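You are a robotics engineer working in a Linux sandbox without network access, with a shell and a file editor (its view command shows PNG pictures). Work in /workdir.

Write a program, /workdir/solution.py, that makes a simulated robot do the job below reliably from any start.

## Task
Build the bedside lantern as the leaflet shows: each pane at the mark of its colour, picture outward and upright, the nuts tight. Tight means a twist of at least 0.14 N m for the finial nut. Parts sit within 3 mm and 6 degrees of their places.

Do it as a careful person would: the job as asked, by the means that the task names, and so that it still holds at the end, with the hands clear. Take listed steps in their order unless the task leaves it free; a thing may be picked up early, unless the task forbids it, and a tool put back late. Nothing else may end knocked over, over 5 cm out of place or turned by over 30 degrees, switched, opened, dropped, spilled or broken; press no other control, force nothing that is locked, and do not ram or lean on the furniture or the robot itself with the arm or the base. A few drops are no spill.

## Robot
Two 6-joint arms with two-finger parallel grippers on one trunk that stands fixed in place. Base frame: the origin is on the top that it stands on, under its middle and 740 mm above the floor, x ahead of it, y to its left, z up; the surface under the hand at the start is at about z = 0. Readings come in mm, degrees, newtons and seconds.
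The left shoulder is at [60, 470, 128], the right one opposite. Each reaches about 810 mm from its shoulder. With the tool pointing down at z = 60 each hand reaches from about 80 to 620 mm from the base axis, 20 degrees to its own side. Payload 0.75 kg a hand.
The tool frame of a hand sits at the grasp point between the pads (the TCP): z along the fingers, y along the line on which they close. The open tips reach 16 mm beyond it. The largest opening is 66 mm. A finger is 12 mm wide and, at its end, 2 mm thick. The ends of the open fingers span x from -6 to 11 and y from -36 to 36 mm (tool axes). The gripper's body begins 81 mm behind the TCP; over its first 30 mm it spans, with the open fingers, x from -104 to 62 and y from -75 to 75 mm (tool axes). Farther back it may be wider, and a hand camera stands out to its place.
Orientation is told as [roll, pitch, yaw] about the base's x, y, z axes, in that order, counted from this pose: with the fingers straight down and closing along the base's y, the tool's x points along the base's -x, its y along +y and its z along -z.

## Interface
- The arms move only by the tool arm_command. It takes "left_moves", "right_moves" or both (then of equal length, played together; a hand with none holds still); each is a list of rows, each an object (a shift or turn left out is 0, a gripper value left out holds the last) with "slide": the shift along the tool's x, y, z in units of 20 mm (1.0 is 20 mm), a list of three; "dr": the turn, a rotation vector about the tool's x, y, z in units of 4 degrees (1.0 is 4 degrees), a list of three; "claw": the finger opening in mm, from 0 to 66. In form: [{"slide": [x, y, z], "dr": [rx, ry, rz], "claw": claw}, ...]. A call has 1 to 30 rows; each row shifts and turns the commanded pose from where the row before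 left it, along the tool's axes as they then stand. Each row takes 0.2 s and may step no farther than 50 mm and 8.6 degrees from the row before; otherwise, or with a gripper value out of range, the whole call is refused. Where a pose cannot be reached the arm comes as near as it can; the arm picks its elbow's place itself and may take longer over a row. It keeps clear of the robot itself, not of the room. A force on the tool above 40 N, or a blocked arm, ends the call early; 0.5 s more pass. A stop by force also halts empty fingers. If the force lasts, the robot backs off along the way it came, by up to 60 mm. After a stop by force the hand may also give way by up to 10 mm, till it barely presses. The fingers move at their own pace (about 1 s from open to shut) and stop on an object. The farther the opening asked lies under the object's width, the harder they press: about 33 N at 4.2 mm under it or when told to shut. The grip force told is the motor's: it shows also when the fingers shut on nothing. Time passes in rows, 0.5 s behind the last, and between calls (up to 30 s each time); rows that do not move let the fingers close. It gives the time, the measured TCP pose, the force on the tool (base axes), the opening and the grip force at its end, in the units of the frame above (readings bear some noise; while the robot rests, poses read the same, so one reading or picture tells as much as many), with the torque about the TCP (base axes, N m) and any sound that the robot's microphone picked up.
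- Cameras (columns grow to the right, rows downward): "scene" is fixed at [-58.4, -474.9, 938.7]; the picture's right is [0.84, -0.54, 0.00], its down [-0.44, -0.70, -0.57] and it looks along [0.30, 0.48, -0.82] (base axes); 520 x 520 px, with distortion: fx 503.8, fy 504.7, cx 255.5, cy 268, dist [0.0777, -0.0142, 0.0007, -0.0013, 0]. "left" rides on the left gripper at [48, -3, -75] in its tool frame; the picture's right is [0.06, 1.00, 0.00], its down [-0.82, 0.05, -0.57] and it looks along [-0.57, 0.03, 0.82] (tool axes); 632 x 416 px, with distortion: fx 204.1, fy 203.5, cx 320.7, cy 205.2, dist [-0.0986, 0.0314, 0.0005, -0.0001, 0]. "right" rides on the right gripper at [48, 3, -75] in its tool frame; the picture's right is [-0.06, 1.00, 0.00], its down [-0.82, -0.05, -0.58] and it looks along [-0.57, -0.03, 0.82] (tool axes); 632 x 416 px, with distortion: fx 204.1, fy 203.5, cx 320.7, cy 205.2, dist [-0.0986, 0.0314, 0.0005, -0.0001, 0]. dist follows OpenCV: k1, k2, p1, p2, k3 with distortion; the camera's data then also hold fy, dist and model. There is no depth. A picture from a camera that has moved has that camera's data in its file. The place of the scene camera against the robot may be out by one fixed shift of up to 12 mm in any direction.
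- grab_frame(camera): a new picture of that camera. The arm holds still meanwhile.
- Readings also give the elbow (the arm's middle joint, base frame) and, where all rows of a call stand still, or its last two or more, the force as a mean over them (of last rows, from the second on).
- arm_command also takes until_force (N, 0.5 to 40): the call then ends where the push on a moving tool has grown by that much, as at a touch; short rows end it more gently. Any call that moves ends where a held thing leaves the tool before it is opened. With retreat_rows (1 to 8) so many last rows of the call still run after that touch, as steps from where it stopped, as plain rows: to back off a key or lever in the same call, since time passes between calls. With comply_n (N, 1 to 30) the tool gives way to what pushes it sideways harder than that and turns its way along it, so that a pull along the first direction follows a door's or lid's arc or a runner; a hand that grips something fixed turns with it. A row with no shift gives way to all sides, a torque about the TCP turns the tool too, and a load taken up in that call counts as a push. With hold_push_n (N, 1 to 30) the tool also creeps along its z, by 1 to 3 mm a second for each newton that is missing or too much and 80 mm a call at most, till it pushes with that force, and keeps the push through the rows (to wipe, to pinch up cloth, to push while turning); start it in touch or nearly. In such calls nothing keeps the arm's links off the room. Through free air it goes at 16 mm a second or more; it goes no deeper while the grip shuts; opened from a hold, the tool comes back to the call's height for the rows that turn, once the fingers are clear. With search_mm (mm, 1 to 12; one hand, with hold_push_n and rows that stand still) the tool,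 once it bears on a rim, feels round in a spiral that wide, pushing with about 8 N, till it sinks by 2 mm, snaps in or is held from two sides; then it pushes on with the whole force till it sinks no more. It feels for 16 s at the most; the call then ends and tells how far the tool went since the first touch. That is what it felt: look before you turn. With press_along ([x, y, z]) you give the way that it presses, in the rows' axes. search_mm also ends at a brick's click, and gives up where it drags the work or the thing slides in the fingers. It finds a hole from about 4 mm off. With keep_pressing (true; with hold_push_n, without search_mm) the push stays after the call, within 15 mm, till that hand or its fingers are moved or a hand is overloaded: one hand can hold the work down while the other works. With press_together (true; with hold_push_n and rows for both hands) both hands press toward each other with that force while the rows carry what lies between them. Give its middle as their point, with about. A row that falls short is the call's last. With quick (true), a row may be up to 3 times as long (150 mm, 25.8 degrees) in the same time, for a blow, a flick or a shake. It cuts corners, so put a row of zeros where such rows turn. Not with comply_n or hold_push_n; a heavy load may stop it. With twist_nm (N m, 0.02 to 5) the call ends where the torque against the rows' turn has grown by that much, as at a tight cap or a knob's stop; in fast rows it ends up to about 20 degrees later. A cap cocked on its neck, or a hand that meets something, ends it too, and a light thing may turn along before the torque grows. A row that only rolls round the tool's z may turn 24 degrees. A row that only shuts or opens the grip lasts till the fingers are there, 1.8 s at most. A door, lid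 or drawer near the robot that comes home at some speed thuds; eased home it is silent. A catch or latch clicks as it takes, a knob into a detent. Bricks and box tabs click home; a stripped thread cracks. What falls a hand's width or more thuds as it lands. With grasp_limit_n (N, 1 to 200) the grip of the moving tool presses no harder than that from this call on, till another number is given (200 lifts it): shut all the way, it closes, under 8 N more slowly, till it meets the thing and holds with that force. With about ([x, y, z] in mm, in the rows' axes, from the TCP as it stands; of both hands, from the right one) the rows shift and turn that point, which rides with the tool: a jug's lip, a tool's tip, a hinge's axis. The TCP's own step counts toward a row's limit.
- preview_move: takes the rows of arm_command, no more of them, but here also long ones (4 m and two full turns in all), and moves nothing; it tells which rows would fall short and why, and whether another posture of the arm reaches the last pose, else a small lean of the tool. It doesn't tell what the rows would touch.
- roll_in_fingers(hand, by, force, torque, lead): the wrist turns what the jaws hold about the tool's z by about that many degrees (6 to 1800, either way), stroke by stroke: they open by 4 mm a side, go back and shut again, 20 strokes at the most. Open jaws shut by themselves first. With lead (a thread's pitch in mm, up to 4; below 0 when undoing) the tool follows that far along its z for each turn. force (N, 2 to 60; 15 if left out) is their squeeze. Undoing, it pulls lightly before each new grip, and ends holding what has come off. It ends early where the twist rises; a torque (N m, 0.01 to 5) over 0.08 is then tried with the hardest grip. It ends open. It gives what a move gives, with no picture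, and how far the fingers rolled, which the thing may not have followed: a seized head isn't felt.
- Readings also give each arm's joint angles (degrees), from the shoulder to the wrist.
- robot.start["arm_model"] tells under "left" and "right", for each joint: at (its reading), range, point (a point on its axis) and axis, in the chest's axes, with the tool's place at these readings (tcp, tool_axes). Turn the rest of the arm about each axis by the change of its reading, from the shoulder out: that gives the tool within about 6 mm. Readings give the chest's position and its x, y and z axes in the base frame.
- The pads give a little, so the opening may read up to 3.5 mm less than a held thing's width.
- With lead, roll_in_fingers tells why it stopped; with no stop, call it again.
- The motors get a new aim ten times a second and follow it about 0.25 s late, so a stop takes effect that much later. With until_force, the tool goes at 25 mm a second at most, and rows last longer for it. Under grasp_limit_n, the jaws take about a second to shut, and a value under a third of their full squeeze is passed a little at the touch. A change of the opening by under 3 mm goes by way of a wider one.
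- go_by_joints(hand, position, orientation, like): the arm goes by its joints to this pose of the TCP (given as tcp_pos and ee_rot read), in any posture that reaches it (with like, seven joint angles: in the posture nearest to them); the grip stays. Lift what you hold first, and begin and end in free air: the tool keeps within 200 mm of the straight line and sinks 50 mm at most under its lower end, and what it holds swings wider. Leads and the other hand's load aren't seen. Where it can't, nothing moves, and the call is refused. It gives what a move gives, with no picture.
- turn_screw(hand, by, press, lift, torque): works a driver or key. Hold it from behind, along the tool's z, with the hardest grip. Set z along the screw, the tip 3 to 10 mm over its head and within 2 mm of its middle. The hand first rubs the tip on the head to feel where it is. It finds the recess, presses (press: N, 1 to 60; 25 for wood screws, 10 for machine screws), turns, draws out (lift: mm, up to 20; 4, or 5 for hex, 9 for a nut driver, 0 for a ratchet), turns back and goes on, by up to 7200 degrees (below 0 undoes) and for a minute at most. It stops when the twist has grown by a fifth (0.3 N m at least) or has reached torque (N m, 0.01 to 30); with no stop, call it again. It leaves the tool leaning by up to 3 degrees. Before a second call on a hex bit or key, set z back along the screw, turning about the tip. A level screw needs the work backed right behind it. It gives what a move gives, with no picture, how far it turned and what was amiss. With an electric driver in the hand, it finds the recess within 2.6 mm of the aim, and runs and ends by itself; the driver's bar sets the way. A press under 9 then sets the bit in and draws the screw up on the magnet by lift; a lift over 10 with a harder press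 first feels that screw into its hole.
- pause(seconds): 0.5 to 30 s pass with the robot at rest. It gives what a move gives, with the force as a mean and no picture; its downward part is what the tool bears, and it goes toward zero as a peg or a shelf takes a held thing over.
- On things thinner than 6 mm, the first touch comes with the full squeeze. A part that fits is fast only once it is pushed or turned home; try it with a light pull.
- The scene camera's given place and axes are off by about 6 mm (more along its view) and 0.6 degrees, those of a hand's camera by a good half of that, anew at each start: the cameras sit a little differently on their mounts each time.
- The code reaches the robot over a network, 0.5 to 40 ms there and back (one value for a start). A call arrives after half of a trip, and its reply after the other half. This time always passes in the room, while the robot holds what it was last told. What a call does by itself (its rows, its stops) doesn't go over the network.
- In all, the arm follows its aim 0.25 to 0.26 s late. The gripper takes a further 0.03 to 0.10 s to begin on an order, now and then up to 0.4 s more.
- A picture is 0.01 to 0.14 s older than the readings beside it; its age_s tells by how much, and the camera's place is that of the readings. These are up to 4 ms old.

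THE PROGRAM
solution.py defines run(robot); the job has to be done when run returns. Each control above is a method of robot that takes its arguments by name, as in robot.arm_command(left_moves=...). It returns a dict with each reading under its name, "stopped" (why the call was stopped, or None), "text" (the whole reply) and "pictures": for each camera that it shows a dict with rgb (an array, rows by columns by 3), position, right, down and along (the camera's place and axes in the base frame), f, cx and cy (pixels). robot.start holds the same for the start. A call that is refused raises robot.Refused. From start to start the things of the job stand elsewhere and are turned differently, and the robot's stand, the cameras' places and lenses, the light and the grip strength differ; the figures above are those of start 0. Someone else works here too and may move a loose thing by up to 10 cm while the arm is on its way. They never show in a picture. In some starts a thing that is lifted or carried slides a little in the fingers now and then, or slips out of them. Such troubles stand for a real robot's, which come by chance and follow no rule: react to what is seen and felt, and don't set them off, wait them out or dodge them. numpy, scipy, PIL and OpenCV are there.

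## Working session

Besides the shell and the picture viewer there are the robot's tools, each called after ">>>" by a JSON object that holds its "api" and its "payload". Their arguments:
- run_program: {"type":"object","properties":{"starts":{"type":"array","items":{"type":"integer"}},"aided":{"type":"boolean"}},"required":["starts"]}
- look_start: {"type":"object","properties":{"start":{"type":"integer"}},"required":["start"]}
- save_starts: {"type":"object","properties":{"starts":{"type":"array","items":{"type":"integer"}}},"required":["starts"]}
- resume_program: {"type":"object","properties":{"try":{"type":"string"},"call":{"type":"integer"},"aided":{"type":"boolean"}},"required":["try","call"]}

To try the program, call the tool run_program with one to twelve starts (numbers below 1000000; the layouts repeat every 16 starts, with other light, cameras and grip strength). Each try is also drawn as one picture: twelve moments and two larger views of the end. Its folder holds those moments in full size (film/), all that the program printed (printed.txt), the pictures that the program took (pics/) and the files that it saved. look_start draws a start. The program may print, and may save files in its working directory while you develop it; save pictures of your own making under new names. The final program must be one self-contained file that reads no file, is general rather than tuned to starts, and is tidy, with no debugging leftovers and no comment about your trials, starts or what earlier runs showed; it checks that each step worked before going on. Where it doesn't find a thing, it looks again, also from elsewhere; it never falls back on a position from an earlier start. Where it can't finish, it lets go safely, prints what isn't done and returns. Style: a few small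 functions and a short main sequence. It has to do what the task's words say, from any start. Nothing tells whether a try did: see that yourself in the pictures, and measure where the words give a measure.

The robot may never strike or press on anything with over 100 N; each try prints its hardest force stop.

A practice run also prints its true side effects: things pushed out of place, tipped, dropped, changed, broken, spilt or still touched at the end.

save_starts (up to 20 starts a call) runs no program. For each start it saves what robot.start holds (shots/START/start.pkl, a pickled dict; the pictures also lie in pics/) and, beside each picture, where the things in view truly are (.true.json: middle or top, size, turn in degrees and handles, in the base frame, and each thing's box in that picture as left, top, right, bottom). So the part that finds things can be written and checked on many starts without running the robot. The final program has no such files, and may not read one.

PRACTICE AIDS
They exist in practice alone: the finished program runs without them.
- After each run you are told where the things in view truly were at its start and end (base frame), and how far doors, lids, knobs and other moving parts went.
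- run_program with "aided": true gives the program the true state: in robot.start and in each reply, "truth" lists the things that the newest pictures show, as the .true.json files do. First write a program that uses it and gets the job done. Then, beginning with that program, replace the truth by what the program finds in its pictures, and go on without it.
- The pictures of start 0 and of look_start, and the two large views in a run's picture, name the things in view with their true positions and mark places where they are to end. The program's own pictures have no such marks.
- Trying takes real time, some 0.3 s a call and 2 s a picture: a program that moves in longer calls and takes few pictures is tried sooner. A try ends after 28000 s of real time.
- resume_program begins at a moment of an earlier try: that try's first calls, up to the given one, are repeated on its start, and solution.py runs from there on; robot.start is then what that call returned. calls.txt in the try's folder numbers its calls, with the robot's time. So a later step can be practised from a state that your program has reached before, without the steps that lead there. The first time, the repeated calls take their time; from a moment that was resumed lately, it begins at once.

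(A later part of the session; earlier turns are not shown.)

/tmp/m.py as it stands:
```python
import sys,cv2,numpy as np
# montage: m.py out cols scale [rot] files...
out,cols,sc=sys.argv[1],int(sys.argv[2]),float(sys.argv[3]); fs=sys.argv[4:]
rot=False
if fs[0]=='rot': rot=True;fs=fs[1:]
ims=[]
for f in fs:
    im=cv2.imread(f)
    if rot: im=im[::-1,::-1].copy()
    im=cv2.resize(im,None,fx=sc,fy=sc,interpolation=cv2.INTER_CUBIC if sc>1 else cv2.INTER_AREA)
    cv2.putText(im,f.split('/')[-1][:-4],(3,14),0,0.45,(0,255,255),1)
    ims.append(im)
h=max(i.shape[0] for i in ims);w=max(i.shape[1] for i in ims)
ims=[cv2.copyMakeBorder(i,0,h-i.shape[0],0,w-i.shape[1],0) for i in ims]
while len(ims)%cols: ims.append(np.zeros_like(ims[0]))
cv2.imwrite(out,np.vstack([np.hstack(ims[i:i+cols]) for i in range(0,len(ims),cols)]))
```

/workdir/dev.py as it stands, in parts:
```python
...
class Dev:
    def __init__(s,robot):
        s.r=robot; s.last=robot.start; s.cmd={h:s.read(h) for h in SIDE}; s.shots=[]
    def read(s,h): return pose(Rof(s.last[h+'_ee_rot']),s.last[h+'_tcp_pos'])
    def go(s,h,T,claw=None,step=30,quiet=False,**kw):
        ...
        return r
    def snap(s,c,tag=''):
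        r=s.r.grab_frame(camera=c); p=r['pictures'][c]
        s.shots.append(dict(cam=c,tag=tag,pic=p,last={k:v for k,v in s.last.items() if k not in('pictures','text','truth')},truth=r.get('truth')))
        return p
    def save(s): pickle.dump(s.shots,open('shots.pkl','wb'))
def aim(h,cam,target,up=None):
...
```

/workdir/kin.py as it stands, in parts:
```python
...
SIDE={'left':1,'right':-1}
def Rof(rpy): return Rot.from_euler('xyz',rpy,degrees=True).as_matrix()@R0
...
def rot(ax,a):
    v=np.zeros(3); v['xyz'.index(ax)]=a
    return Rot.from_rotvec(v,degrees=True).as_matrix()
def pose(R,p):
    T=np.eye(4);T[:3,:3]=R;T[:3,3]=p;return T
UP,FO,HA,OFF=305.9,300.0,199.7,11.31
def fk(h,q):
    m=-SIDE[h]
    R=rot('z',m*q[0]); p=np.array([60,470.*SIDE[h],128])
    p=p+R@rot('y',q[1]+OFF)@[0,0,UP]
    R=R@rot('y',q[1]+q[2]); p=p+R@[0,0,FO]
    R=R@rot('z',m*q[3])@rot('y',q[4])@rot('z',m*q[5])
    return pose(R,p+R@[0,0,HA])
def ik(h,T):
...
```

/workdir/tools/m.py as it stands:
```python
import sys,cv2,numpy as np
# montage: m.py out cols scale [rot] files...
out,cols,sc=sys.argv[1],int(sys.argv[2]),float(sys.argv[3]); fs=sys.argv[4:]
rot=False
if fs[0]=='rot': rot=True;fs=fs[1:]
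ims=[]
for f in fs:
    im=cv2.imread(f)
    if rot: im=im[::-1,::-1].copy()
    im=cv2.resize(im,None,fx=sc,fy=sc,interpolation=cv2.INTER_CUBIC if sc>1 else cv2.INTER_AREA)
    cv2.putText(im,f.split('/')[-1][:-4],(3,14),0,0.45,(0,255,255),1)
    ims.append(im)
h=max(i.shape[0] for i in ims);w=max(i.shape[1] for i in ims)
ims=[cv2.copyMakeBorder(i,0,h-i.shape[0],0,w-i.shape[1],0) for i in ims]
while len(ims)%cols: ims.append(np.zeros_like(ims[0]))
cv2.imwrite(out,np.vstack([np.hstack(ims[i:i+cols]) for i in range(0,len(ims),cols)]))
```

View /tmp/a.png

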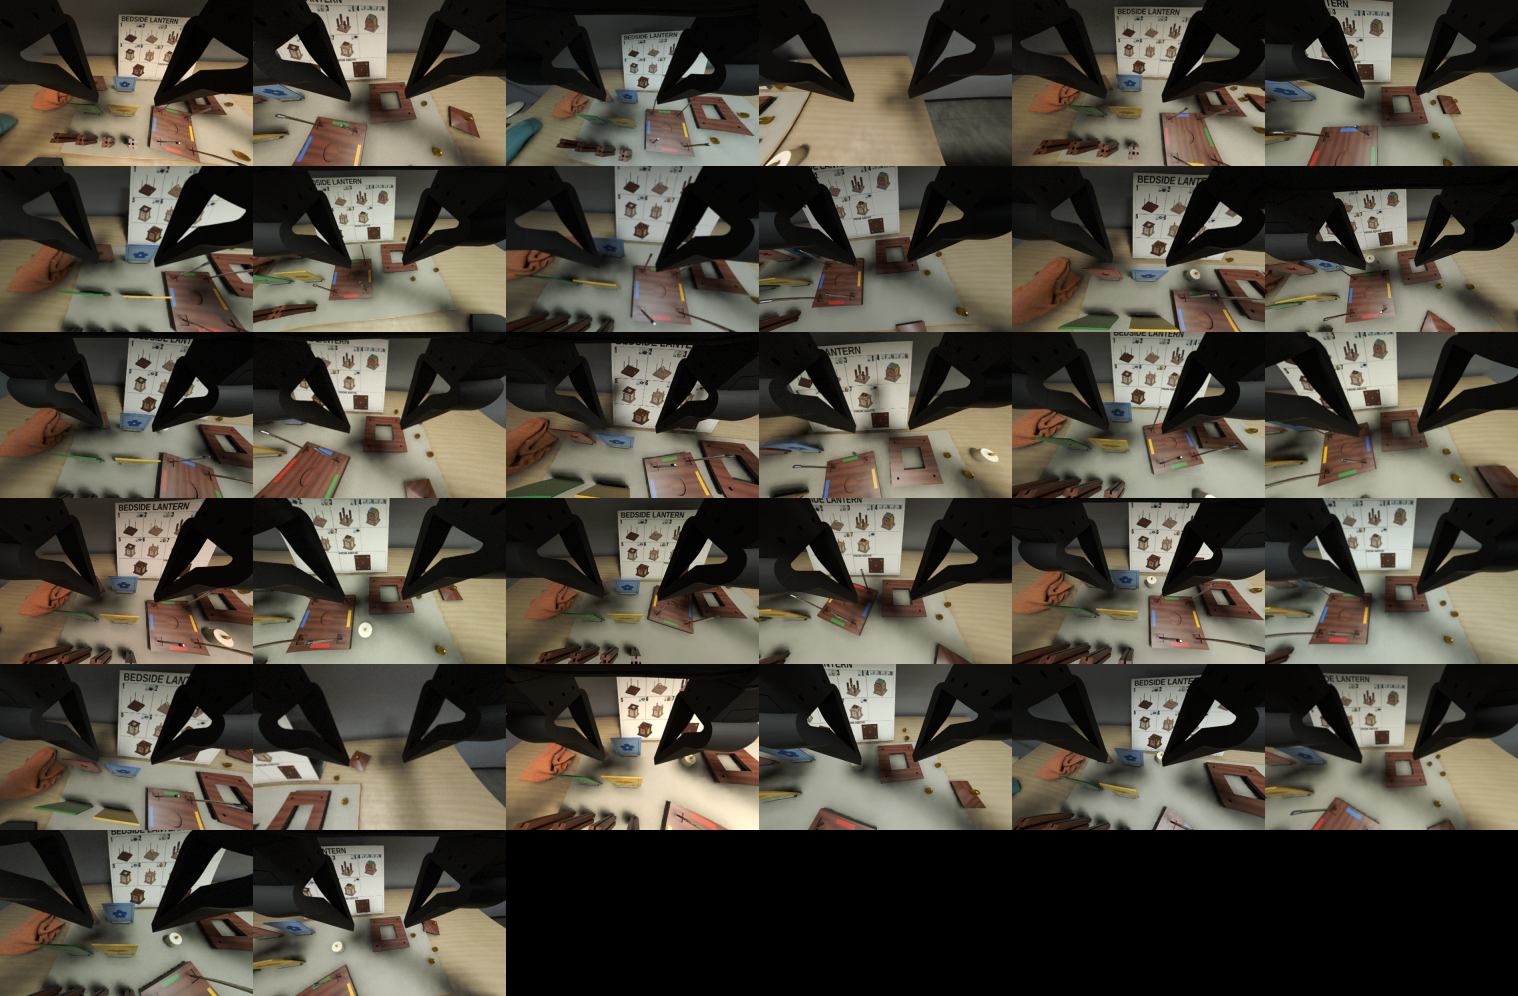

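```bash
cd /workdir
cat > tools/crop.py <<'E'
import sys,cv2,numpy as np
# crop.py out scale file x0 y0 x1 y1 [file x0 y0 x1 y1 ...]  (raw pixel coords, with grid ticks)
out,sc=sys.argv[1],float(sys.argv[2]);a=sys.argv[3:];ims=[]
for k in range(0,len(a),5):
    im=cv2.imread(a[k]);x0,y0,x1,y1=map(int,a[k+1:k+5]);c=im[y0:y1,x0:x1]
    c=(255*(c/255.)**0.75).astype(np.uint8)
    c=cv2.resize(c,None,fx=sc,fy=sc,interpolation=cv2.INTER_CUBIC)
    for x in range(-(-x0//20)*20,x1,20): u=int((x-x0+.5)*sc);cv2.line(c,(u,0),(u,6),(0,255,255));cv2.putText(c,str(x),(u-10,18),0,.35,(0,255,255))
    for y in range(-(-y0//20)*20,y1,20): u=int((y-y0+.5)*sc);cv2.line(c,(0,u),(6,u),(0,255,255));cv2.putText(c,str(y),(8,u+4),0,.35,(0,255,255))
    ims.append(c)
h=max(i.shape[0] for i in ims)
cv2.imwrite(out,np.hstack([cv2.copyMakeBorder(i,0,h-i.shape[0],0,4,0) for i in ims]))
E
python3 tools/crop.py /tmp/a.png 3.5 runs/004_start0/pics/085_left.png 185 0 405 220 runs/004_start0/pics/082_left.png 225 140 385 330
```

```text
(no output)
```

View /tmp/a.png

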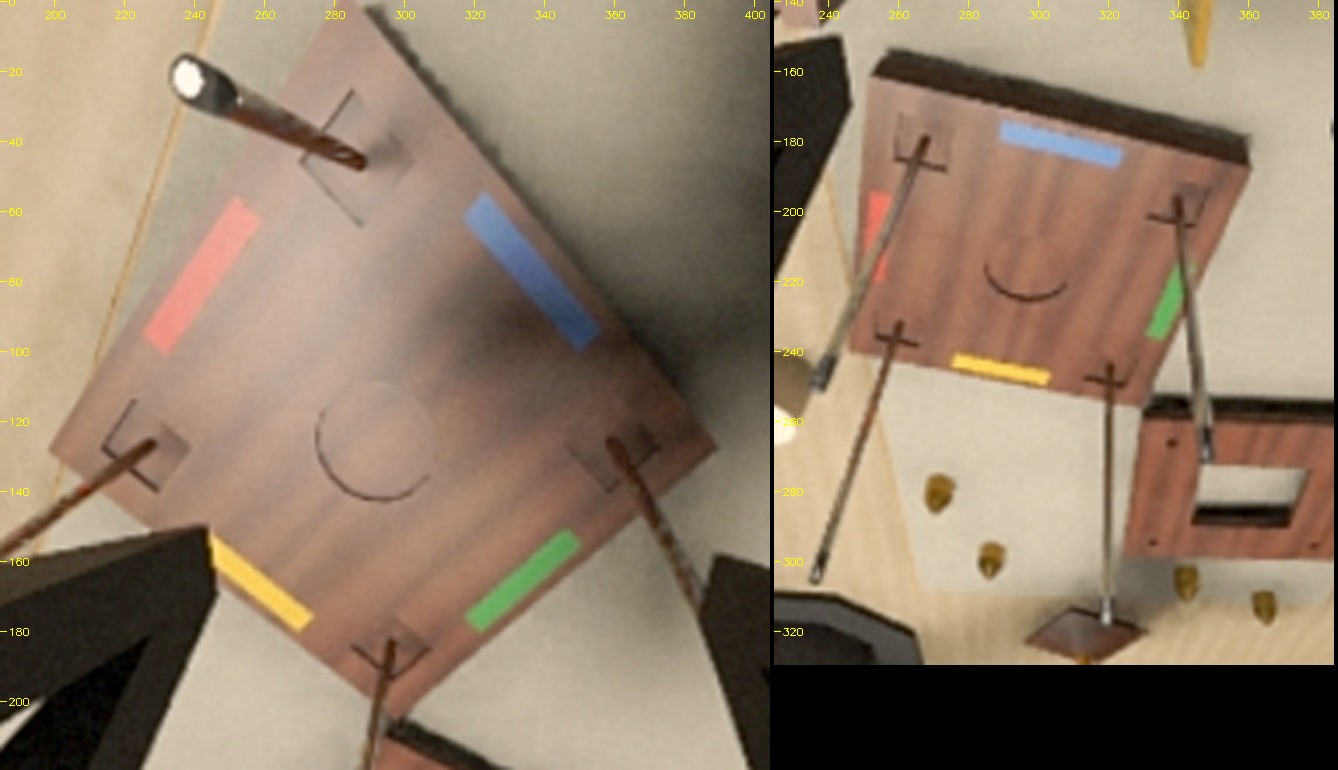

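```bash
cd /workdir; cat > /tmp/g1.py <<'E'
import sys;sys.path.insert(0,'/workdir')
from kin import *
import pickle,cv2
from scipy.optimize import least_squares
S=pickle.load(open('runs/004_start0/shots.pkl','rb'));p=S[-2]['pic']
K=np.array([[p['f'],0,p['cx']],[0,p['fy'],p['cy']],[0,0,1]])
c=lambda u,v:(225+(u-774)/3.5-.5,140+v/3.5-.5)
uv=np.array([c(872,75),c(1250,168),c(1143,407),c(850,350),c(890,50),c(1247,138),c(818,388),c(1207,457),c(1106,620),c(816,577),c(923,140),c(1178,200),c(1110,367),c(899,325),
 c(1003,122),c(1125,150),c(1118,168),c(999,139),c(955,354),c(1050,372),c(1047,386),c(951,367)])
sg=np.array([[-1,1],[1,1],[1,-1],[-1,-1]])
def P(x):
    H,r,f,a,b,w=x[6:]
    return np.array([[*s*80,H] for s in sg]+[[*s*80,0] for s in sg[:2]]+[[*s*r,154] for s in sg]+[[*s*r,f] for s in sg]+[[-w,b,H],[w,b,H],[w,a,H],[-w,a,H],[-w,-a,H],[w,-a,H],[w,-b,H],[-w,-b,H]],float)
C=np.c_[p['right'],p['down'],p['along']];B=pose(rot('z',-12),[273,27,9]);T=np.linalg.inv(pose(C,p['position']))@B
x=np.r_[Rot.from_matrix(T[:3,:3]).as_rotvec(),T[:3,3],18,55,14,64,74,25]
r=least_squares(lambda x:(cv2.projectPoints(P(x),x[:3],x[3:6],K,p['dist'])[0][:,0]-uv).ravel(),x);x=r.x
print(x[6:].round(1),r.fun.std())
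Tc=B@np.linalg.inv(pose(Rot.from_rotvec(x[:3]).as_matrix(),x[3:6]))
print(Tc[:3,3]-p['position'],Rot.from_matrix(Tc[:3,:3]@C.T).as_rotvec(degrees=True))
E
python3 /tmp/g1.py
```

```text
[24.2 55.2 22.  65.6 74.9 25.4] 0.4554007566046676
[ 1.05406906 -4.47163661 -3.47854474] [-1.99179539  0.17293848 -0.08905783]
```

```bash
cd /workdir; python3 - <<'E'
import re
s=open('kin.py').read().replace('305.9,300.0,199.7,11.31','305.94,300.0,199.7,11.31')
open('kin.py','w').write(s)
s=open('dev.py').read()
s=s.replace("    def snap(","""    def jgo(s,h,T,claw=None,**kw):
        q0=ik(h,s.cmd[h])[0]; q1=ik(h,T)[0]; n=1
        while True:
            Ts=[s.cmd[h]]+[fk(h,q0+(q1-q0)*k/n) for k in range(1,n+1)]
            ds=[np.linalg.inv(a)@b for a,b in zip(Ts,Ts[1:])]
            rv=[Rot.from_matrix(d[:3,:3]).as_rotvec(degrees=True) for d in ds]
            if max(np.linalg.norm(d[:3,3]) for d in ds)<45 and max(np.linalg.norm(r) for r in rv)<8.4: break
            n+=1
        rows=[dict(slide=[float(v) for v in d[:3,3]/20],dr=[float(v) for v in r/4]) for d,r in zip(ds,rv)]
        if claw is not None: rows[0]['claw']=claw
        for k in range(0,n,30): s.last=r=s.r.arm_command(**{h+'_moves':rows[k:k+30]},**kw)
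        s.cmd[h]=T.copy(); qm=ik(h,s.read(h))[0]
        s.log.append(dict(h=h,q0=q0,q1=q1,qm=qm,F=r[h+'_contact_force'],M=r[h+'_moment'],qr=r[h+'_joint angles'],text=r['text'],stopped=r['stopped']))
        return r
    def snap(""").replace("s.shots=[]","s.shots=[]; s.log=[]").replace("pickle.dump(s.shots,open('shots.pkl','wb'))","pickle.dump(s.shots,open('shots.pkl','wb')); pickle.dump(s.log,open('log.pkl','wb'))")
open('dev.py','w').write(s)
E
cat > solution.py <<'E'
import sys,os; sys.path.insert(0,'/workdir')
from dev import *
def run(robot):
    D=Dev(robot); tr=robot.start['truth']
    if isinstance(tr,dict): tr=tr['things']
    get=lambda n:[np.array(t['centre']) for t in tr if t['name']==n]
    b=get('lantern base')[0]; rng=np.random.default_rng(int(b[0]))
    park={h:pose(rot('z',-SIDE[h]*30)@Rof([0,0,0]),[300,SIDE[h]*400,260]) for h in SIDE}
    for h in SIDE: D.jgo(h,park[h])
    for h in SIDE:
        for cl in (0,20,43,66):
            D.go(h,D.cmd[h],claw=cl,quiet=True); D.go(h,D.cmd[h],quiet=True); D.snap(h,'claw')
        n=0
        while n<26:
            p=np.array([rng.uniform(130,450),SIDE[h]*rng.uniform(-60,330),rng.uniform(205,320)])
            az=np.degrees(np.arctan2(b[1]-p[1],b[0]-p[0]))+rng.uniform(-25,25)
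            tilt=rng.uniform(-10,60); el=np.degrees(np.arctan2(p[2]+60,np.linalg.norm(b[:2]-p[:2])+60))
            if not -12<el-(55-tilt)<32: continue
            T=pose(rot('z',az)@Rof([rng.uniform(-15,15),-tilt,0]),p); q,d=ik(h,T)
            if d>590 or not 25<q[4]<120 or abs(q[5])>160 or abs(q[3])>90 or d<280: continue
            q0=ik(h,D.cmd[h])[0]
            if any(fk(h,q0+(q-q0)*t)[2,3]<200 or fk(h,q0+(q-q0)*t)[0,3]>470 for t in np.linspace(0,1,10)): continue
            D.jgo(h,T); D.go(h,T,quiet=True); D.snap(h,'cal'); n+=1
        D.jgo(h,park[h])
    D.save()
E
```

```text
(no output)
```

>>> {"api": "run_program", "payload": {"starts": [0,3,5,6,9,12], "aided": true}}

```text
start 0: the program ran to its end; ended at 163 s after 184 calls; force stops 0; side effects: none; picture: runs/006_start0/film.png
truly, at the start (base frame, mm): lantern base middle [273.0, 27.0, 86.0], turned -102.0 degrees; battery candle middle [123.0, -88.0, 29.0], turned -31.0 degrees; corner post middle [225.0, 190.0, 69.0], turned -90.0 degrees; corner post middle [225.0, 256.0, 69.0], turned -90.0 degrees; corner post middle [225.0, 322.0, 69.0], turned -90.0 degrees; corner post middle [225.0, 388.0, 69.0], turned -90.0 degrees; lantern pane middle [443.0, 355.0, 67.0], turned -90.0 degrees; lantern pane middle [325.0, 220.0, 67.0], turned -90.0 degrees; lantern pane middle [323.0, 355.0, 67.0], turned -90.0 degrees; lantern pane middle [443.0, 220.0, 67.0], turned -90.0 degrees; top frame middle [410.0, -155.0, 25.0], turned -90.0 degrees; lantern roof middle [315.0, -412.0, 22.0], turned -30.0 degrees; finial nut middle [210.0, -181.0, 21.0], turned 118.0 degrees; finial nut middle [241.0, -264.0, 21.0], turned 110.0 degrees; finial nut middle [388.0, -286.0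, 21.0], turned -164.0 degrees; finial nut middle [456.0, -323.0, 21.0], turned 27.0 degrees
truly, at the end (base frame, mm): lantern base middle [273.0, 27.0, 86.0], turned -102.0 degrees; battery candle middle [123.0, -88.0, 29.0], turned -31.0 degrees; corner post middle [225.0, 190.0, 69.0], turned -90.0 degrees; corner post middle [225.0, 256.0, 69.0], turned -90.0 degrees; corner post middle [225.0, 322.0, 69.0], turned -90.0 degrees; corner post middle [225.0, 388.0, 69.0], turned -90.0 degrees; lantern pane middle [443.0, 355.0, 67.0], turned -90.0 degrees; lantern pane middle [325.0, 220.0, 67.0], turned -90.0 degrees; lantern pane middle [323.0, 355.0, 67.0], turned -90.0 degrees; lantern pane middle [443.0, 220.0, 67.0], turned -90.0 degrees; top frame middle [410.0, -155.0, 25.0], turned -90.0 degrees; lantern roof middle [315.0, -412.0, 22.0], turned -30.0 degrees; finial nut middle [210.0, -181.0, 21.0], turned 118.0 degrees; finial nut middle [241.0, -264.0, 21.0], turned 110.0 degrees; finial nut middle [388.0, -286.0, 21.0], turned -164.0 degrees; finial nut middle [456.0, -323.0, 21.0], turned 27.0 degrees

start 3: the program ran to its end; ended at 160 s after 184 calls; force stops 0; side effects: none; picture: runs/006_start3/film.png
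truly, at the start (base frame, mm): lantern base middle [325.0, 0.0, 86.0], turned -90.0 degrees; battery candle middle [89.0, 22.0, 29.0], turned 42.0 degrees; corner post middle [225.0, 140.0, 69.0], turned -90.0 degrees; corner post middle [225.0, 206.0, 69.0], turned -90.0 degrees; corner post middle [225.0, 272.0, 69.0], turned -90.0 degrees; corner post middle [225.0, 338.0, 69.0], turned -90.0 degrees; lantern pane middle [443.0, 305.0, 67.0], turned -90.0 degrees; lantern pane middle [323.0, 170.0, 67.0], turned -90.0 degrees; lantern pane middle [323.0, 305.0, 67.0], turned -90.0 degrees; lantern pane middle [443.0, 170.0, 67.0], turned -90.0 degrees; top frame middle [410.0, -205.0, 25.0], turned -90.0 degrees; lantern roof middle [526.0, -431.0, 22.0], turned -60.0 degrees; finial nut middle [301.0, -251.0, 21.0], turned -34.0 degrees; finial nut middle [329.0, -373.0, 21.0], turned 90.0 degrees; finial nut middle [411.0, -335.0, 21.0], turned 90.0 degrees; finial nut middle [535.0, -275.0, 12.0], turned -44.0 degrees
truly, at the end (base frame, mm): lantern base middle [325.0, 0.0, 86.0], turned -90.0 degrees; battery candle middle [89.0, 22.0, 29.0], turned 42.0 degrees; corner post middle [225.0, 140.0, 69.0], turned -90.0 degrees; corner post middle [225.0, 206.0, 69.0], turned -90.0 degrees; corner post middle [225.0, 272.0, 69.0], turned -90.0 degrees; corner post middle [225.0, 338.0, 69.0], turned -90.0 degrees; lantern pane middle [443.0, 305.0, 67.0], turned -90.0 degrees; lantern pane middle [323.0, 170.0, 67.0], turned -90.0 degrees; lantern pane middle [323.0, 305.0, 67.0], turned -90.0 degrees; lantern pane middle [443.0, 170.0, 67.0], turned -90.0 degrees; top frame middle [410.0, -205.0, 25.0], turned -90.0 degrees; lantern roof middle [526.0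, -431.0, 22.0], turned -60.0 degrees; finial nut middle [301.0, -251.0, 21.0], turned -34.0 degrees; finial nut middle [329.0, -373.0, 21.0], turned 90.0 degrees; finial nut middle [411.0, -335.0, 21.0], turned 90.0 degrees; finial nut middle [535.0, -275.0, 12.0], turned -44.0 degrees

start 5: the program ran to its end; ended at 168 s after 184 calls; force stops 0; side effects: none; picture: runs/006_start5/film.png
truly, at the start (base frame, mm): lantern base middle [275.0, 50.0, 86.0], turned -90.0 degrees; battery candle middle [407.0, 43.0, 38.0], turned 131.0 degrees; corner post middle [175.0, 190.0, 69.0], turned -90.0 degrees; corner post middle [175.0, 256.0, 69.0], turned -90.0 degrees; corner post middle [175.0, 322.0, 69.0], turned -90.0 degrees; corner post middle [175.0, 388.0, 69.0], turned -90.0 degrees; lantern pane middle [393.0, 355.0, 67.0], turned -90.0 degrees; lantern pane middle [273.0, 220.0, 67.0], turned -90.0 degrees; lantern pane middle [273.0, 355.0, 67.0], turned -90.0 degrees; lantern pane middle [393.0, 220.0, 67.0], turned -90.0 degrees; top frame middle [360.0, -155.0, 25.0], turned -90.0 degrees; lantern roof middle [137.0, -148.0, 31.0], turned 48.0 degrees; finial nut middle [240.0, -331.0, 21.0], turned -67.0 degrees; finial nut middle [261.0, -212.0, 21.0], turned 178.0 degrees; finial nut middle [426.0, -276.0, 21.0], turned -156.0 degrees; finial nut middle [489.0, -186.0, 12.0], turned 91.0 degrees
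truly, at the end (base frame, mm): lantern base middle [275.0, 50.0, 86.0], turned -90.0 degrees; battery candle middle [407.0, 43.0, 38.0], turned 131.0 degrees; corner post middle [175.0, 190.0, 69.0], turned -90.0 degrees; corner post middle [175.0, 256.0, 69.0], turned -90.0 degrees; corner post middle [175.0, 322.0, 69.0], turned -90.0 degrees; corner post middle [175.0, 388.0, 69.0], turned -90.0 degrees; lantern pane middle [393.0, 355.0, 67.0], turned -90.0 degrees; lantern pane middle [273.0, 220.0, 67.0], turned -90.0 degrees; lantern pane middle [273.0, 355.0, 67.0], turned -90.0 degrees; lantern pane middle [393.0, 220.0, 67.0], turned -90.0 degrees; top frame middle [360.0, -155.0, 25.0], turned -90.0 degrees; lantern roof middle [137.0, -148.0, 31.0], turned 48.0 degrees; finial nut middle [240.0, -331.0, 21.0], turned -67.0 degrees; finial nut middle [261.0, -212.0, 21.0], turned 178.0 degrees; finial nut middle [426.0, -276.0, 21.0], turned -156.0 degrees; finial nut middle [489.0, -186.0, 12.0], turned 91.0 degrees

start 6: the program ran to its end; ended at 171 s after 184 calls; force stops 0; side effects: none; picture: runs/006_start6/film.png
truly, at the start (base frame, mm): lantern base middle [264.0, 8.0, 86.0], turned 165.0 degrees; battery candle middle [454.0, 53.0, 38.0], turned -115.0 degrees; corner post middle [225.0, 140.0, 69.0], turned -90.0 degrees; corner post middle [225.0, 206.0, 69.0], turned -90.0 degrees; corner post middle [225.0, 272.0, 69.0], turned -90.0 degrees; corner post middle [225.0, 338.0, 69.0], turned -90.0 degrees; lantern pane middle [443.0, 305.0, 67.0], turned -90.0 degrees; lantern pane middle [325.0, 170.0, 67.0], turned -90.0 degrees; lantern pane middle [323.0, 305.0, 67.0], turned -90.0 degrees; lantern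 pane middle [443.0, 170.0, 67.0], turned -90.0 degrees; top frame middle [410.0, -205.0, 25.0], turned -90.0 degrees; lantern roof middle [214.0, -297.0, 31.0], turned 95.0 degrees; finial nut middle [327.0, -368.0, 21.0], turned -174.0 degrees; finial nut middle [399.0, -341.0, 21.0], turned 96.0 degrees; finial nut middle [469.0, -378.0, 21.0], turned -145.0 degrees; finial nut middle [537.0, -277.0, 12.0], turned -114.0 degrees
truly, at the end (base frame, mm): lantern base middle [264.0, 8.0, 86.0], turned 165.0 degrees; battery candle middle [454.0, 53.0, 38.0], turned -115.0 degrees; corner post middle [225.0, 140.0, 69.0], turned -90.0 degrees; corner post middle [225.0, 206.0, 69.0], turned -90.0 degrees; corner post middle [225.0, 272.0, 69.0], turned -90.0 degrees; corner post middle [225.0, 338.0, 69.0], turned -90.0 degrees; lantern pane middle [443.0, 305.0, 67.0], turned -90.0 degrees; lantern pane middle [325.0, 170.0, 67.0], turned -90.0 degrees; lantern pane middle [323.0, 305.0, 67.0], turned -90.0 degrees; lantern pane middle [443.0, 170.0, 67.0], turned -90.0 degrees; top frame middle [410.0, -205.0, 25.0], turned -90.0 degrees; lantern roof middle [214.0, -297.0, 31.0], turned 95.0 degrees; finial nut middle [327.0, -368.0, 21.0], turned -174.0 degrees; finial nut middle [399.0, -341.0, 21.0], turned 96.0 degrees; finial nut middle [469.0, -378.0, 21.0], turned -145.0 degrees; finial nut middle [537.0, -277.0, 12.0], turned -114.0 degrees

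start 9: the program ran to its end; ended at 156 s after 184 calls; force stops 0; side effects: none; picture: runs/006_start9/film.png
truly, at the start (base frame, mm): lantern base middle [325.0, 0.0, 86.0], turned -90.0 degrees; battery candle middle [291.0, -123.0, 38.0], turned -58.0 degrees; corner post middle [225.0, 140.0, 69.0], turned -90.0 degrees; corner post middle [225.0, 206.0, 69.0], turned -90.0 degrees; corner post middle [225.0, 272.0, 69.0], turned -90.0 degrees; corner post middle [225.0, 338.0, 69.0], turned -90.0 degrees; lantern pane middle [443.0, 305.0, 67.0], turned -90.0 degrees; lantern pane middle [323.0, 170.0, 67.0], turned -90.0 degrees; lantern pane middle [323.0, 305.0, 67.0], turned -90.0 degrees; lantern pane middle [443.0, 170.0, 67.0], turned -90.0 degrees; top frame middle [410.0, -205.0, 25.0], turned -90.0 degrees; lantern roof middle [415.0, -466.0, 22.0], turned -2.0 degrees; finial nut middle [230.0, -331.0, 21.0], turned -36.0 degrees; finial nut middle [396.0, -319.0, 21.0], turned -4.0 degrees; finial nut middle [464.0, -335.0, 21.0], turned -175.0 degrees; finial nut middle [525.0, -388.0, 12.0], turned -100.0 degrees
truly, at the end (base frame, mm): lantern base middle [325.0, 0.0, 86.0], turned -90.0 degrees; battery candle middle [291.0, -123.0, 38.0], turned -58.0 degrees; corner post middle [225.0, 140.0, 69.0], turned -90.0 degrees; corner post middle [225.0, 206.0, 69.0], turned -90.0 degrees; corner post middle [225.0, 272.0, 69.0], turned -90.0 degrees; corner post middle [225.0, 338.0, 69.0], turned -90.0 degrees; lantern pane middle [443.0, 305.0, 67.0], turned -90.0 degrees; lantern pane middle [323.0, 170.0, 67.0], turned -90.0 degrees; lantern pane middle [323.0, 305.0, 67.0], turned -90.0 degrees; lantern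 pane middle [443.0, 170.0, 67.0], turned -90.0 degrees; top frame middle [410.0, -205.0, 25.0], turned -90.0 degrees; lantern roof middle [415.0, -466.0, 22.0], turned -2.0 degrees; finial nut middle [230.0, -331.0, 21.0], turned -36.0 degrees; finial nut middle [396.0, -319.0, 21.0], turned -4.0 degrees; finial nut middle [464.0, -335.0, 21.0], turned -175.0 degrees; finial nut middle [525.0, -388.0, 12.0], turned -100.0 degrees

start 12: the program ran to its end; ended at 160 s after 184 calls; force stops 0; side effects: none; picture: runs/006_start12/film.png
truly, at the start (base frame, mm): lantern base middle [225.0, 0.0, 86.0], turned -90.0 degrees; corner post middle [125.0, 140.0, 69.0], turned -90.0 degrees; corner post middle [125.0, 206.0, 69.0], turned -90.0 degrees; corner post middle [125.0, 272.0, 69.0], turned -90.0 degrees; corner post middle [125.0, 338.0, 69.0], turned -90.0 degrees; lantern pane middle [343.0, 305.0, 67.0], turned -90.0 degrees; lantern pane middle [223.0, 170.0, 67.0], turned -90.0 degrees; lantern pane middle [223.0, 305.0, 67.0], turned -90.0 degrees; lantern pane middle [343.0, 170.0, 67.0], turned -90.0 degrees; top frame middle [310.0, -205.0, 25.0], turned -90.0 degrees; lantern roof middle [512.0, -374.0, 22.0], turned 154.0 degrees; finial nut middle [192.0, -375.0, 21.0], turned 10.0 degrees; finial nut middle [259.0, -314.0, 21.0], turned -45.0 degrees; finial nut middle [353.0, -340.0, 21.0], turned 169.0 degrees; finial nut middle [437.0, -286.0, 12.0], turned -140.0 degrees; lantern project board middle [245.0, 0.0, 11.0], turned -90.0 degrees
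truly, at the end (base frame, mm): lantern base middle [225.0, 0.0, 86.0], turned -90.0 degrees; battery candle middle [28.0, 65.0, 19.0], turned 92.0 degrees; corner post middle [125.0, 140.0, 69.0], turned -90.0 degrees; corner post middle [125.0, 206.0, 69.0], turned -90.0 degrees; corner post middle [125.0, 272.0, 69.0], turned -90.0 degrees; corner post middle [125.0, 338.0, 69.0], turned -90.0 degrees; lantern pane middle [343.0, 305.0, 67.0], turned -90.0 degrees; lantern pane middle [223.0, 170.0, 67.0], turned -90.0 degrees; lantern pane middle [223.0, 305.0, 67.0], turned -90.0 degrees; lantern pane middle [343.0, 170.0, 67.0], turned -90.0 degrees; top frame middle [310.0, -205.0, 25.0], turned -90.0 degrees; lantern roof middle [512.0, -374.0, 22.0], turned 154.0 degrees; finial nut middle [192.0, -375.0, 21.0], turned 10.0 degrees; finial nut middle [259.0, -314.0, 21.0], turned -45.0 degrees; finial nut middle [353.0, -340.0, 21.0], turned 169.0 degrees; finial nut middle [437.0, -286.0, 12.0], turned -140.0 degrees
```

```bash
cd /workdir; for d in $(ls -d runs/* | tail -6); do stat -c '%y %n' $d/solution.py $d/shots.pkl; done
```

```text
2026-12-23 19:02:44.489128307 +0000 runs/006_start0/solution.py
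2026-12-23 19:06:32.223459006 +0000 runs/006_start0/shots.pkl
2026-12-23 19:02:25.960653305 +0000 runs/006_start12/solution.py
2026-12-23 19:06:13.571458219 +0000 runs/006_start12/shots.pkl
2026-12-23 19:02:19.704891820 +0000 runs/006_start3/solution.py
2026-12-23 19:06:01.231457699 +0000 runs/006_start3/shots.pkl
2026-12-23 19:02:20.414975188 +0000 runs/006_start5/solution.py
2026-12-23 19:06:11.475458131 +0000 runs/006_start5/shots.pkl
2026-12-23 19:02:21.283801079 +0000 runs/006_start6/solution.py
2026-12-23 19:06:16.439458340 +0000 runs/006_start6/shots.pkl
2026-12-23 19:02:46.288724584 +0000 runs/006_start9/solution.py
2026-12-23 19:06:23.339458631 +0000 runs/006_start9/shots.pkl
```

```bash
cd /workdir
cat > vis0.py <<'E'
import numpy as np, cv2
from kin import *
inv=np.linalg.inv
def twist(x): return pose(Rot.from_rotvec(x[3:],degrees=True).as_matrix(),x[:3])
def untwist(T): return np.r_[T[:3,3],Rot.from_matrix(T[:3,:3]).as_rotvec(degrees=True)]
def app(T,P): return np.asarray(P,float)@T[:3,:3].T+T[:3,3]
def unit(v): return v/(np.linalg.norm(v,axis=-1,keepdims=True)+1e-12)
def mount0(h):
    s=SIDE[h]; C=np.array([[0.061*s,0.998,0.0],[-0.818,0.05*s,-0.573],[-0.572,0.035*s,0.819]]).T
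    u,_,vt=np.linalg.svd(C); return pose(u@vt,[48,-2.9*s,-74.6])
class Lens:
    def __init__(s,p):
        s.f=np.array([p['f'],p['fy']]); s.c=np.array([p['cx'],p['cy']]); s.k=np.array(p['dist'],float)
    def pixel(s,P):
        z=np.maximum(P[...,2],1e-3); x=np.clip(P[...,0]/z,-3,3); y=np.clip(P[...,1]/z,-3,3); r=x*x+y*y; k=s.k
        g=1+k[0]*r+k[1]*r*r
        return np.stack([x*g+2*k[2]*x*y+k[3]*(r+2*x*x),y*g+k[2]*(r+2*y*y)+2*k[3]*x*y],-1)*s.f+s.c
    def ray(s,uv):
        K=np.array([[s.f[0],0,s.c[0]],[0,s.f[1],s.c[1]],[0,0,1]])
        p=cv2.undistortPointsIter(np.asarray(uv,float).reshape(-1,1,2),K,s.k,None,None,(3,20,1e-6))[:,0]
        return np.c_[p,np.ones(len(p))]
def seg(a,b,step=4):
    a,b=np.array(a,float),np.array(b,float); n=max(1,int(np.linalg.norm(b-a)/step))
    t=(np.arange(n)+.5)/n
    return np.c_[a+t[:,None]*(b-a),np.tile(unit(b-a),(n,1))]
def rect(x0,y0,x1,y1,z,step=4):
    c=[(x0,y0,z),(x1,y0,z),(x1,y1,z),(x0,y1,z)]
    return np.vstack([seg(c[i],c[(i+1)%4],step) for i in range(4)])
def box_edges(lo,hi,bottom=True,step=4):
    e=[rect(lo[0],lo[1],hi[0],hi[1],z,step) for z in ([hi[2],lo[2]] if bottom else [hi[2]])]
    return np.vstack(e+[seg((x,y,lo[2]),(x,y,hi[2]),step) for x in (lo[0],hi[0]) for y in (lo[1],hi[1])])
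def blocked(P,eye,boxes):
    d=eye-P; d=np.where(abs(d)<1e-9,1e-9,d); out=np.zeros(len(P),bool)
    for lo,hi in boxes:
        a=(np.add(lo,.15)-P)/d; b=(np.subtract(hi,.15)-P)/d
        t0=np.minimum(a,b).max(1); t1=np.maximum(a,b).min(1)
        out|=(t0<t1)&(t1>0)&(t0<1)
    return out
def profile(img,uv,n,R):
    t=np.arange(-R-1,R+1.01,0.5,dtype=np.float32); tg=np.c_[-n[:,1],n[:,0]]
    pr=0
    for o in (-1,0,1):
        q=(uv[:,None]+o*tg[:,None]+t[None,:,None]*n[:,None]).astype(np.float32)
        pr=pr+cv2.remap(img,q[...,0],q[...,1],cv2.INTER_CUBIC,borderMode=cv2.BORDER_REPLICATE)/3
    g=np.linalg.norm(pr[:,2:]-pr[:,:-2],axis=-1)
    return t[1:-1],g
def peaks(t,g,sig):
    c=g[:,1:-1]; pk=(c>=g[:,:-2])&(c>g[:,2:])
    sc=np.where(pk,np.sqrt(c)*np.exp(-t[1:-1]**2/(2*sig**2)),0); k=sc.argmax(1); i=np.arange(len(g))
    a,b,cc=g[i,k],g[i,k+1],g[i,k+2]
    off=t[k+1]+0.25*(a-cc)/np.minimum(a-2*b+cc,-1e-6)
    return off,np.where(sc[i,k]>0,b,0)
def prep(rgb):
    return cv2.GaussianBlur(np.log(rgb.astype(np.float32)+20),(0,0),0.6)
E
cat > /tmp/fing.py <<'E'
import pickle,cv2,numpy as np
S=pickle.load(open('runs/006_start0/shots.pkl','rb'))
ims=[s['pic']['rgb'] for s in S if s['tag']=='claw' and s['cam']=='left']
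ims=[(255*(i/255.)**0.5).astype(np.uint8) for i in ims]
cv2.imwrite('/tmp/a.png',np.vstack([np.hstack(ims[:2]),np.hstack(ims[2:])])[...,::-1])
E
python3 /tmp/fing.py
```

```text
(no output)
```

View /tmp/a.png

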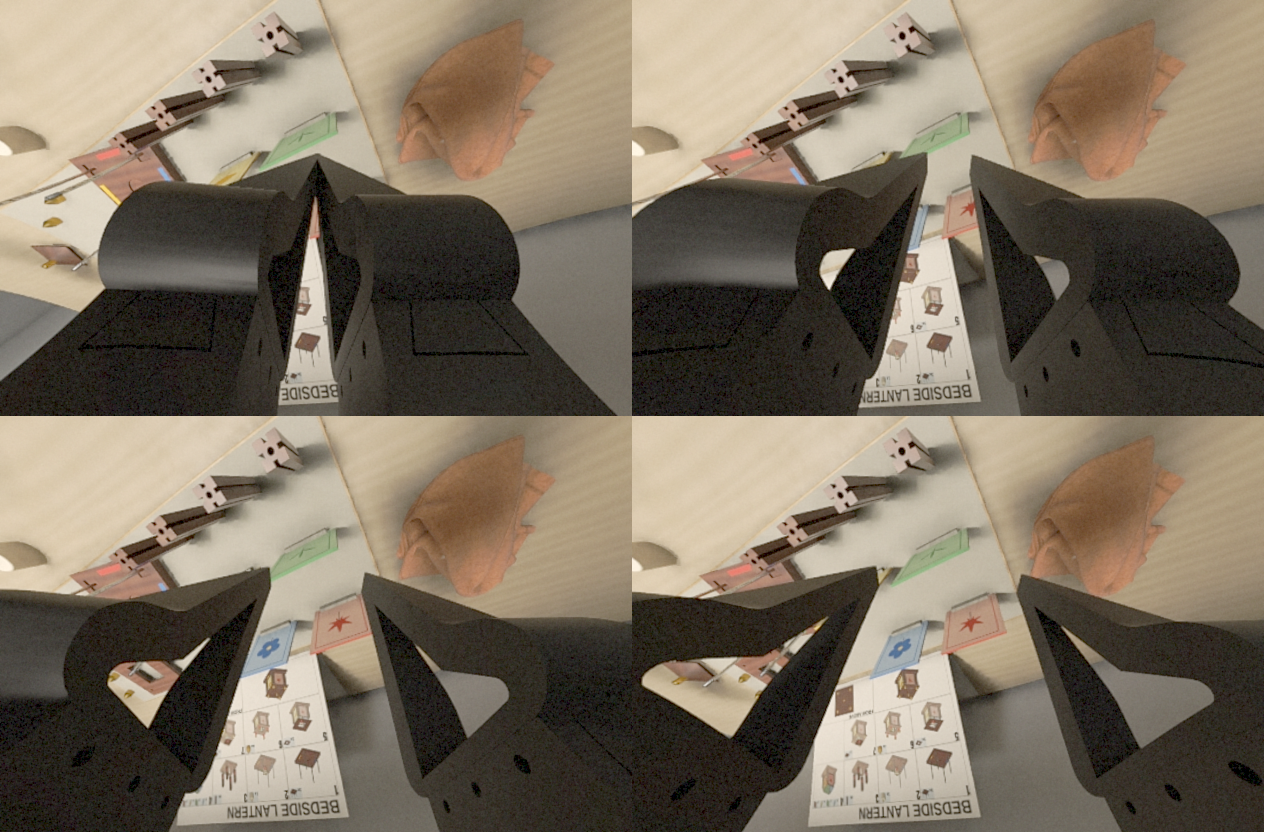

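```bash
cd /workdir; cat > /tmp/fing.py <<'E'
import sys;sys.path.insert(0,'/workdir')
from vis0 import *
import pickle,glob
from scipy.optimize import least_squares
from scipy.sparse import lil_matrix
data=[]
for i in range(16):
    s=pickle.load(open(f'shots/{i}/start.pkl','rb'))
    for h in SIDE:
        ims=[(s['pictures'][h]['rgb'],s[h+'_finger_gap'])]
        f=f'runs/006_start{i}/shots.pkl'
        if glob.glob(f):
            S=pickle.load(open(f,'rb'))
            ims+=[(x['pic']['rgb'],x['last'][h+'_finger_gap']) for x in S if x['tag']=='claw' and x['cam']==h][1:]
        data.append((i,h,[(prep(a),g) for a,g in ims]))
L=Lens(s['pictures']['left'])
g0=np.array([8,0,16, -2,0,16, 14,26,-18, -9,2,-30.])
def pts(g,gap):
    A,B,C,D=g.reshape(4,3); o=[]
    for s in (1,-1):
        m=lambda p:p*[1,s,1]+[0,s*gap/2,0]
        for a,b,t in ((A,C,np.linspace(.08,.8,14)),(B,D,np.linspace(.08,.9,14)),(A,B,np.linspace(.3,.7,3))):
            o.append(np.c_[m(a)+t[:,None]*(m(b)-m(a)),np.tile(unit(m(b)-m(a)),(len(t),1))])
    return np.vstack(o)
def proj(g,x,h,gap):
    E=pts(g,gap); T=inv(mount0(h)@twist(x)); uv=L.pixel(app(T,E[:,:3])); d=unit(L.pixel(app(T,E[:,:3]+.1*E[:,3:]))-uv)
    return uv,np.c_[-d[:,1],d[:,0]]
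# init from tips
X=[]
tips=[]
for i,h,ims in data:
    im,gap=ims[0]; v=im.mean(-1); th=np.log(20+42) if i!=13 else np.log(20+45)
    dark=(v<np.percentile(v[330:400,20:100],50)+0.55).astype(np.uint8)
    dark=cv2.morphologyEx(dark,cv2.MORPH_OPEN,np.ones((3,3)))
    n,lab=cv2.connectedComponents(dark); o=[]
    for sd,(u0,u1) in ((1,(200,300)),(-1,(340,440))):
        l=lab[380,20 if sd==1 else 610]; vv,uu=np.nonzero(lab[135:215,u0:u1]==l); k=np.argmax(sd*uu-0.8*vv); o+=[uu[k]+u0,vv[k]+135]
    tips.append(o)
tips=np.array(tips); print(tips[:12].tolist()); print(np.median(tips[::2],0),np.median(tips[1::2],0))
pickle.dump((data,tips),open('/tmp/fd.pkl','wb'))
E
python3 /tmp/fing.py; python3 tools/crop.py /tmp/a.png 5 runs/006_start0/pics/$(ls runs/006_start0/pics | grep left.png | sed -n 5p) 130 135 290 300 runs/006_start0/pics/$(ls runs/006_start0/pics | grep left.png | sed -n 3p) 250 135 390 300
```

```text
[[243, 151, 388, 182], [248, 170, 390, 162], [252, 156, 385, 163], [255, 171, 397, 162], [254, 161, 399, 169], [251, 177, 385, 170], [243, 165, 394, 174], [255, 169, 387, 161], [255, 153, 367, 188], [258, 175, 388, 170], [244, 166, 396, 176], [254, 165, 382, 157]]
[252.  162.  390.5 171.5] [254.  171.5 387.5 162. ]
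```

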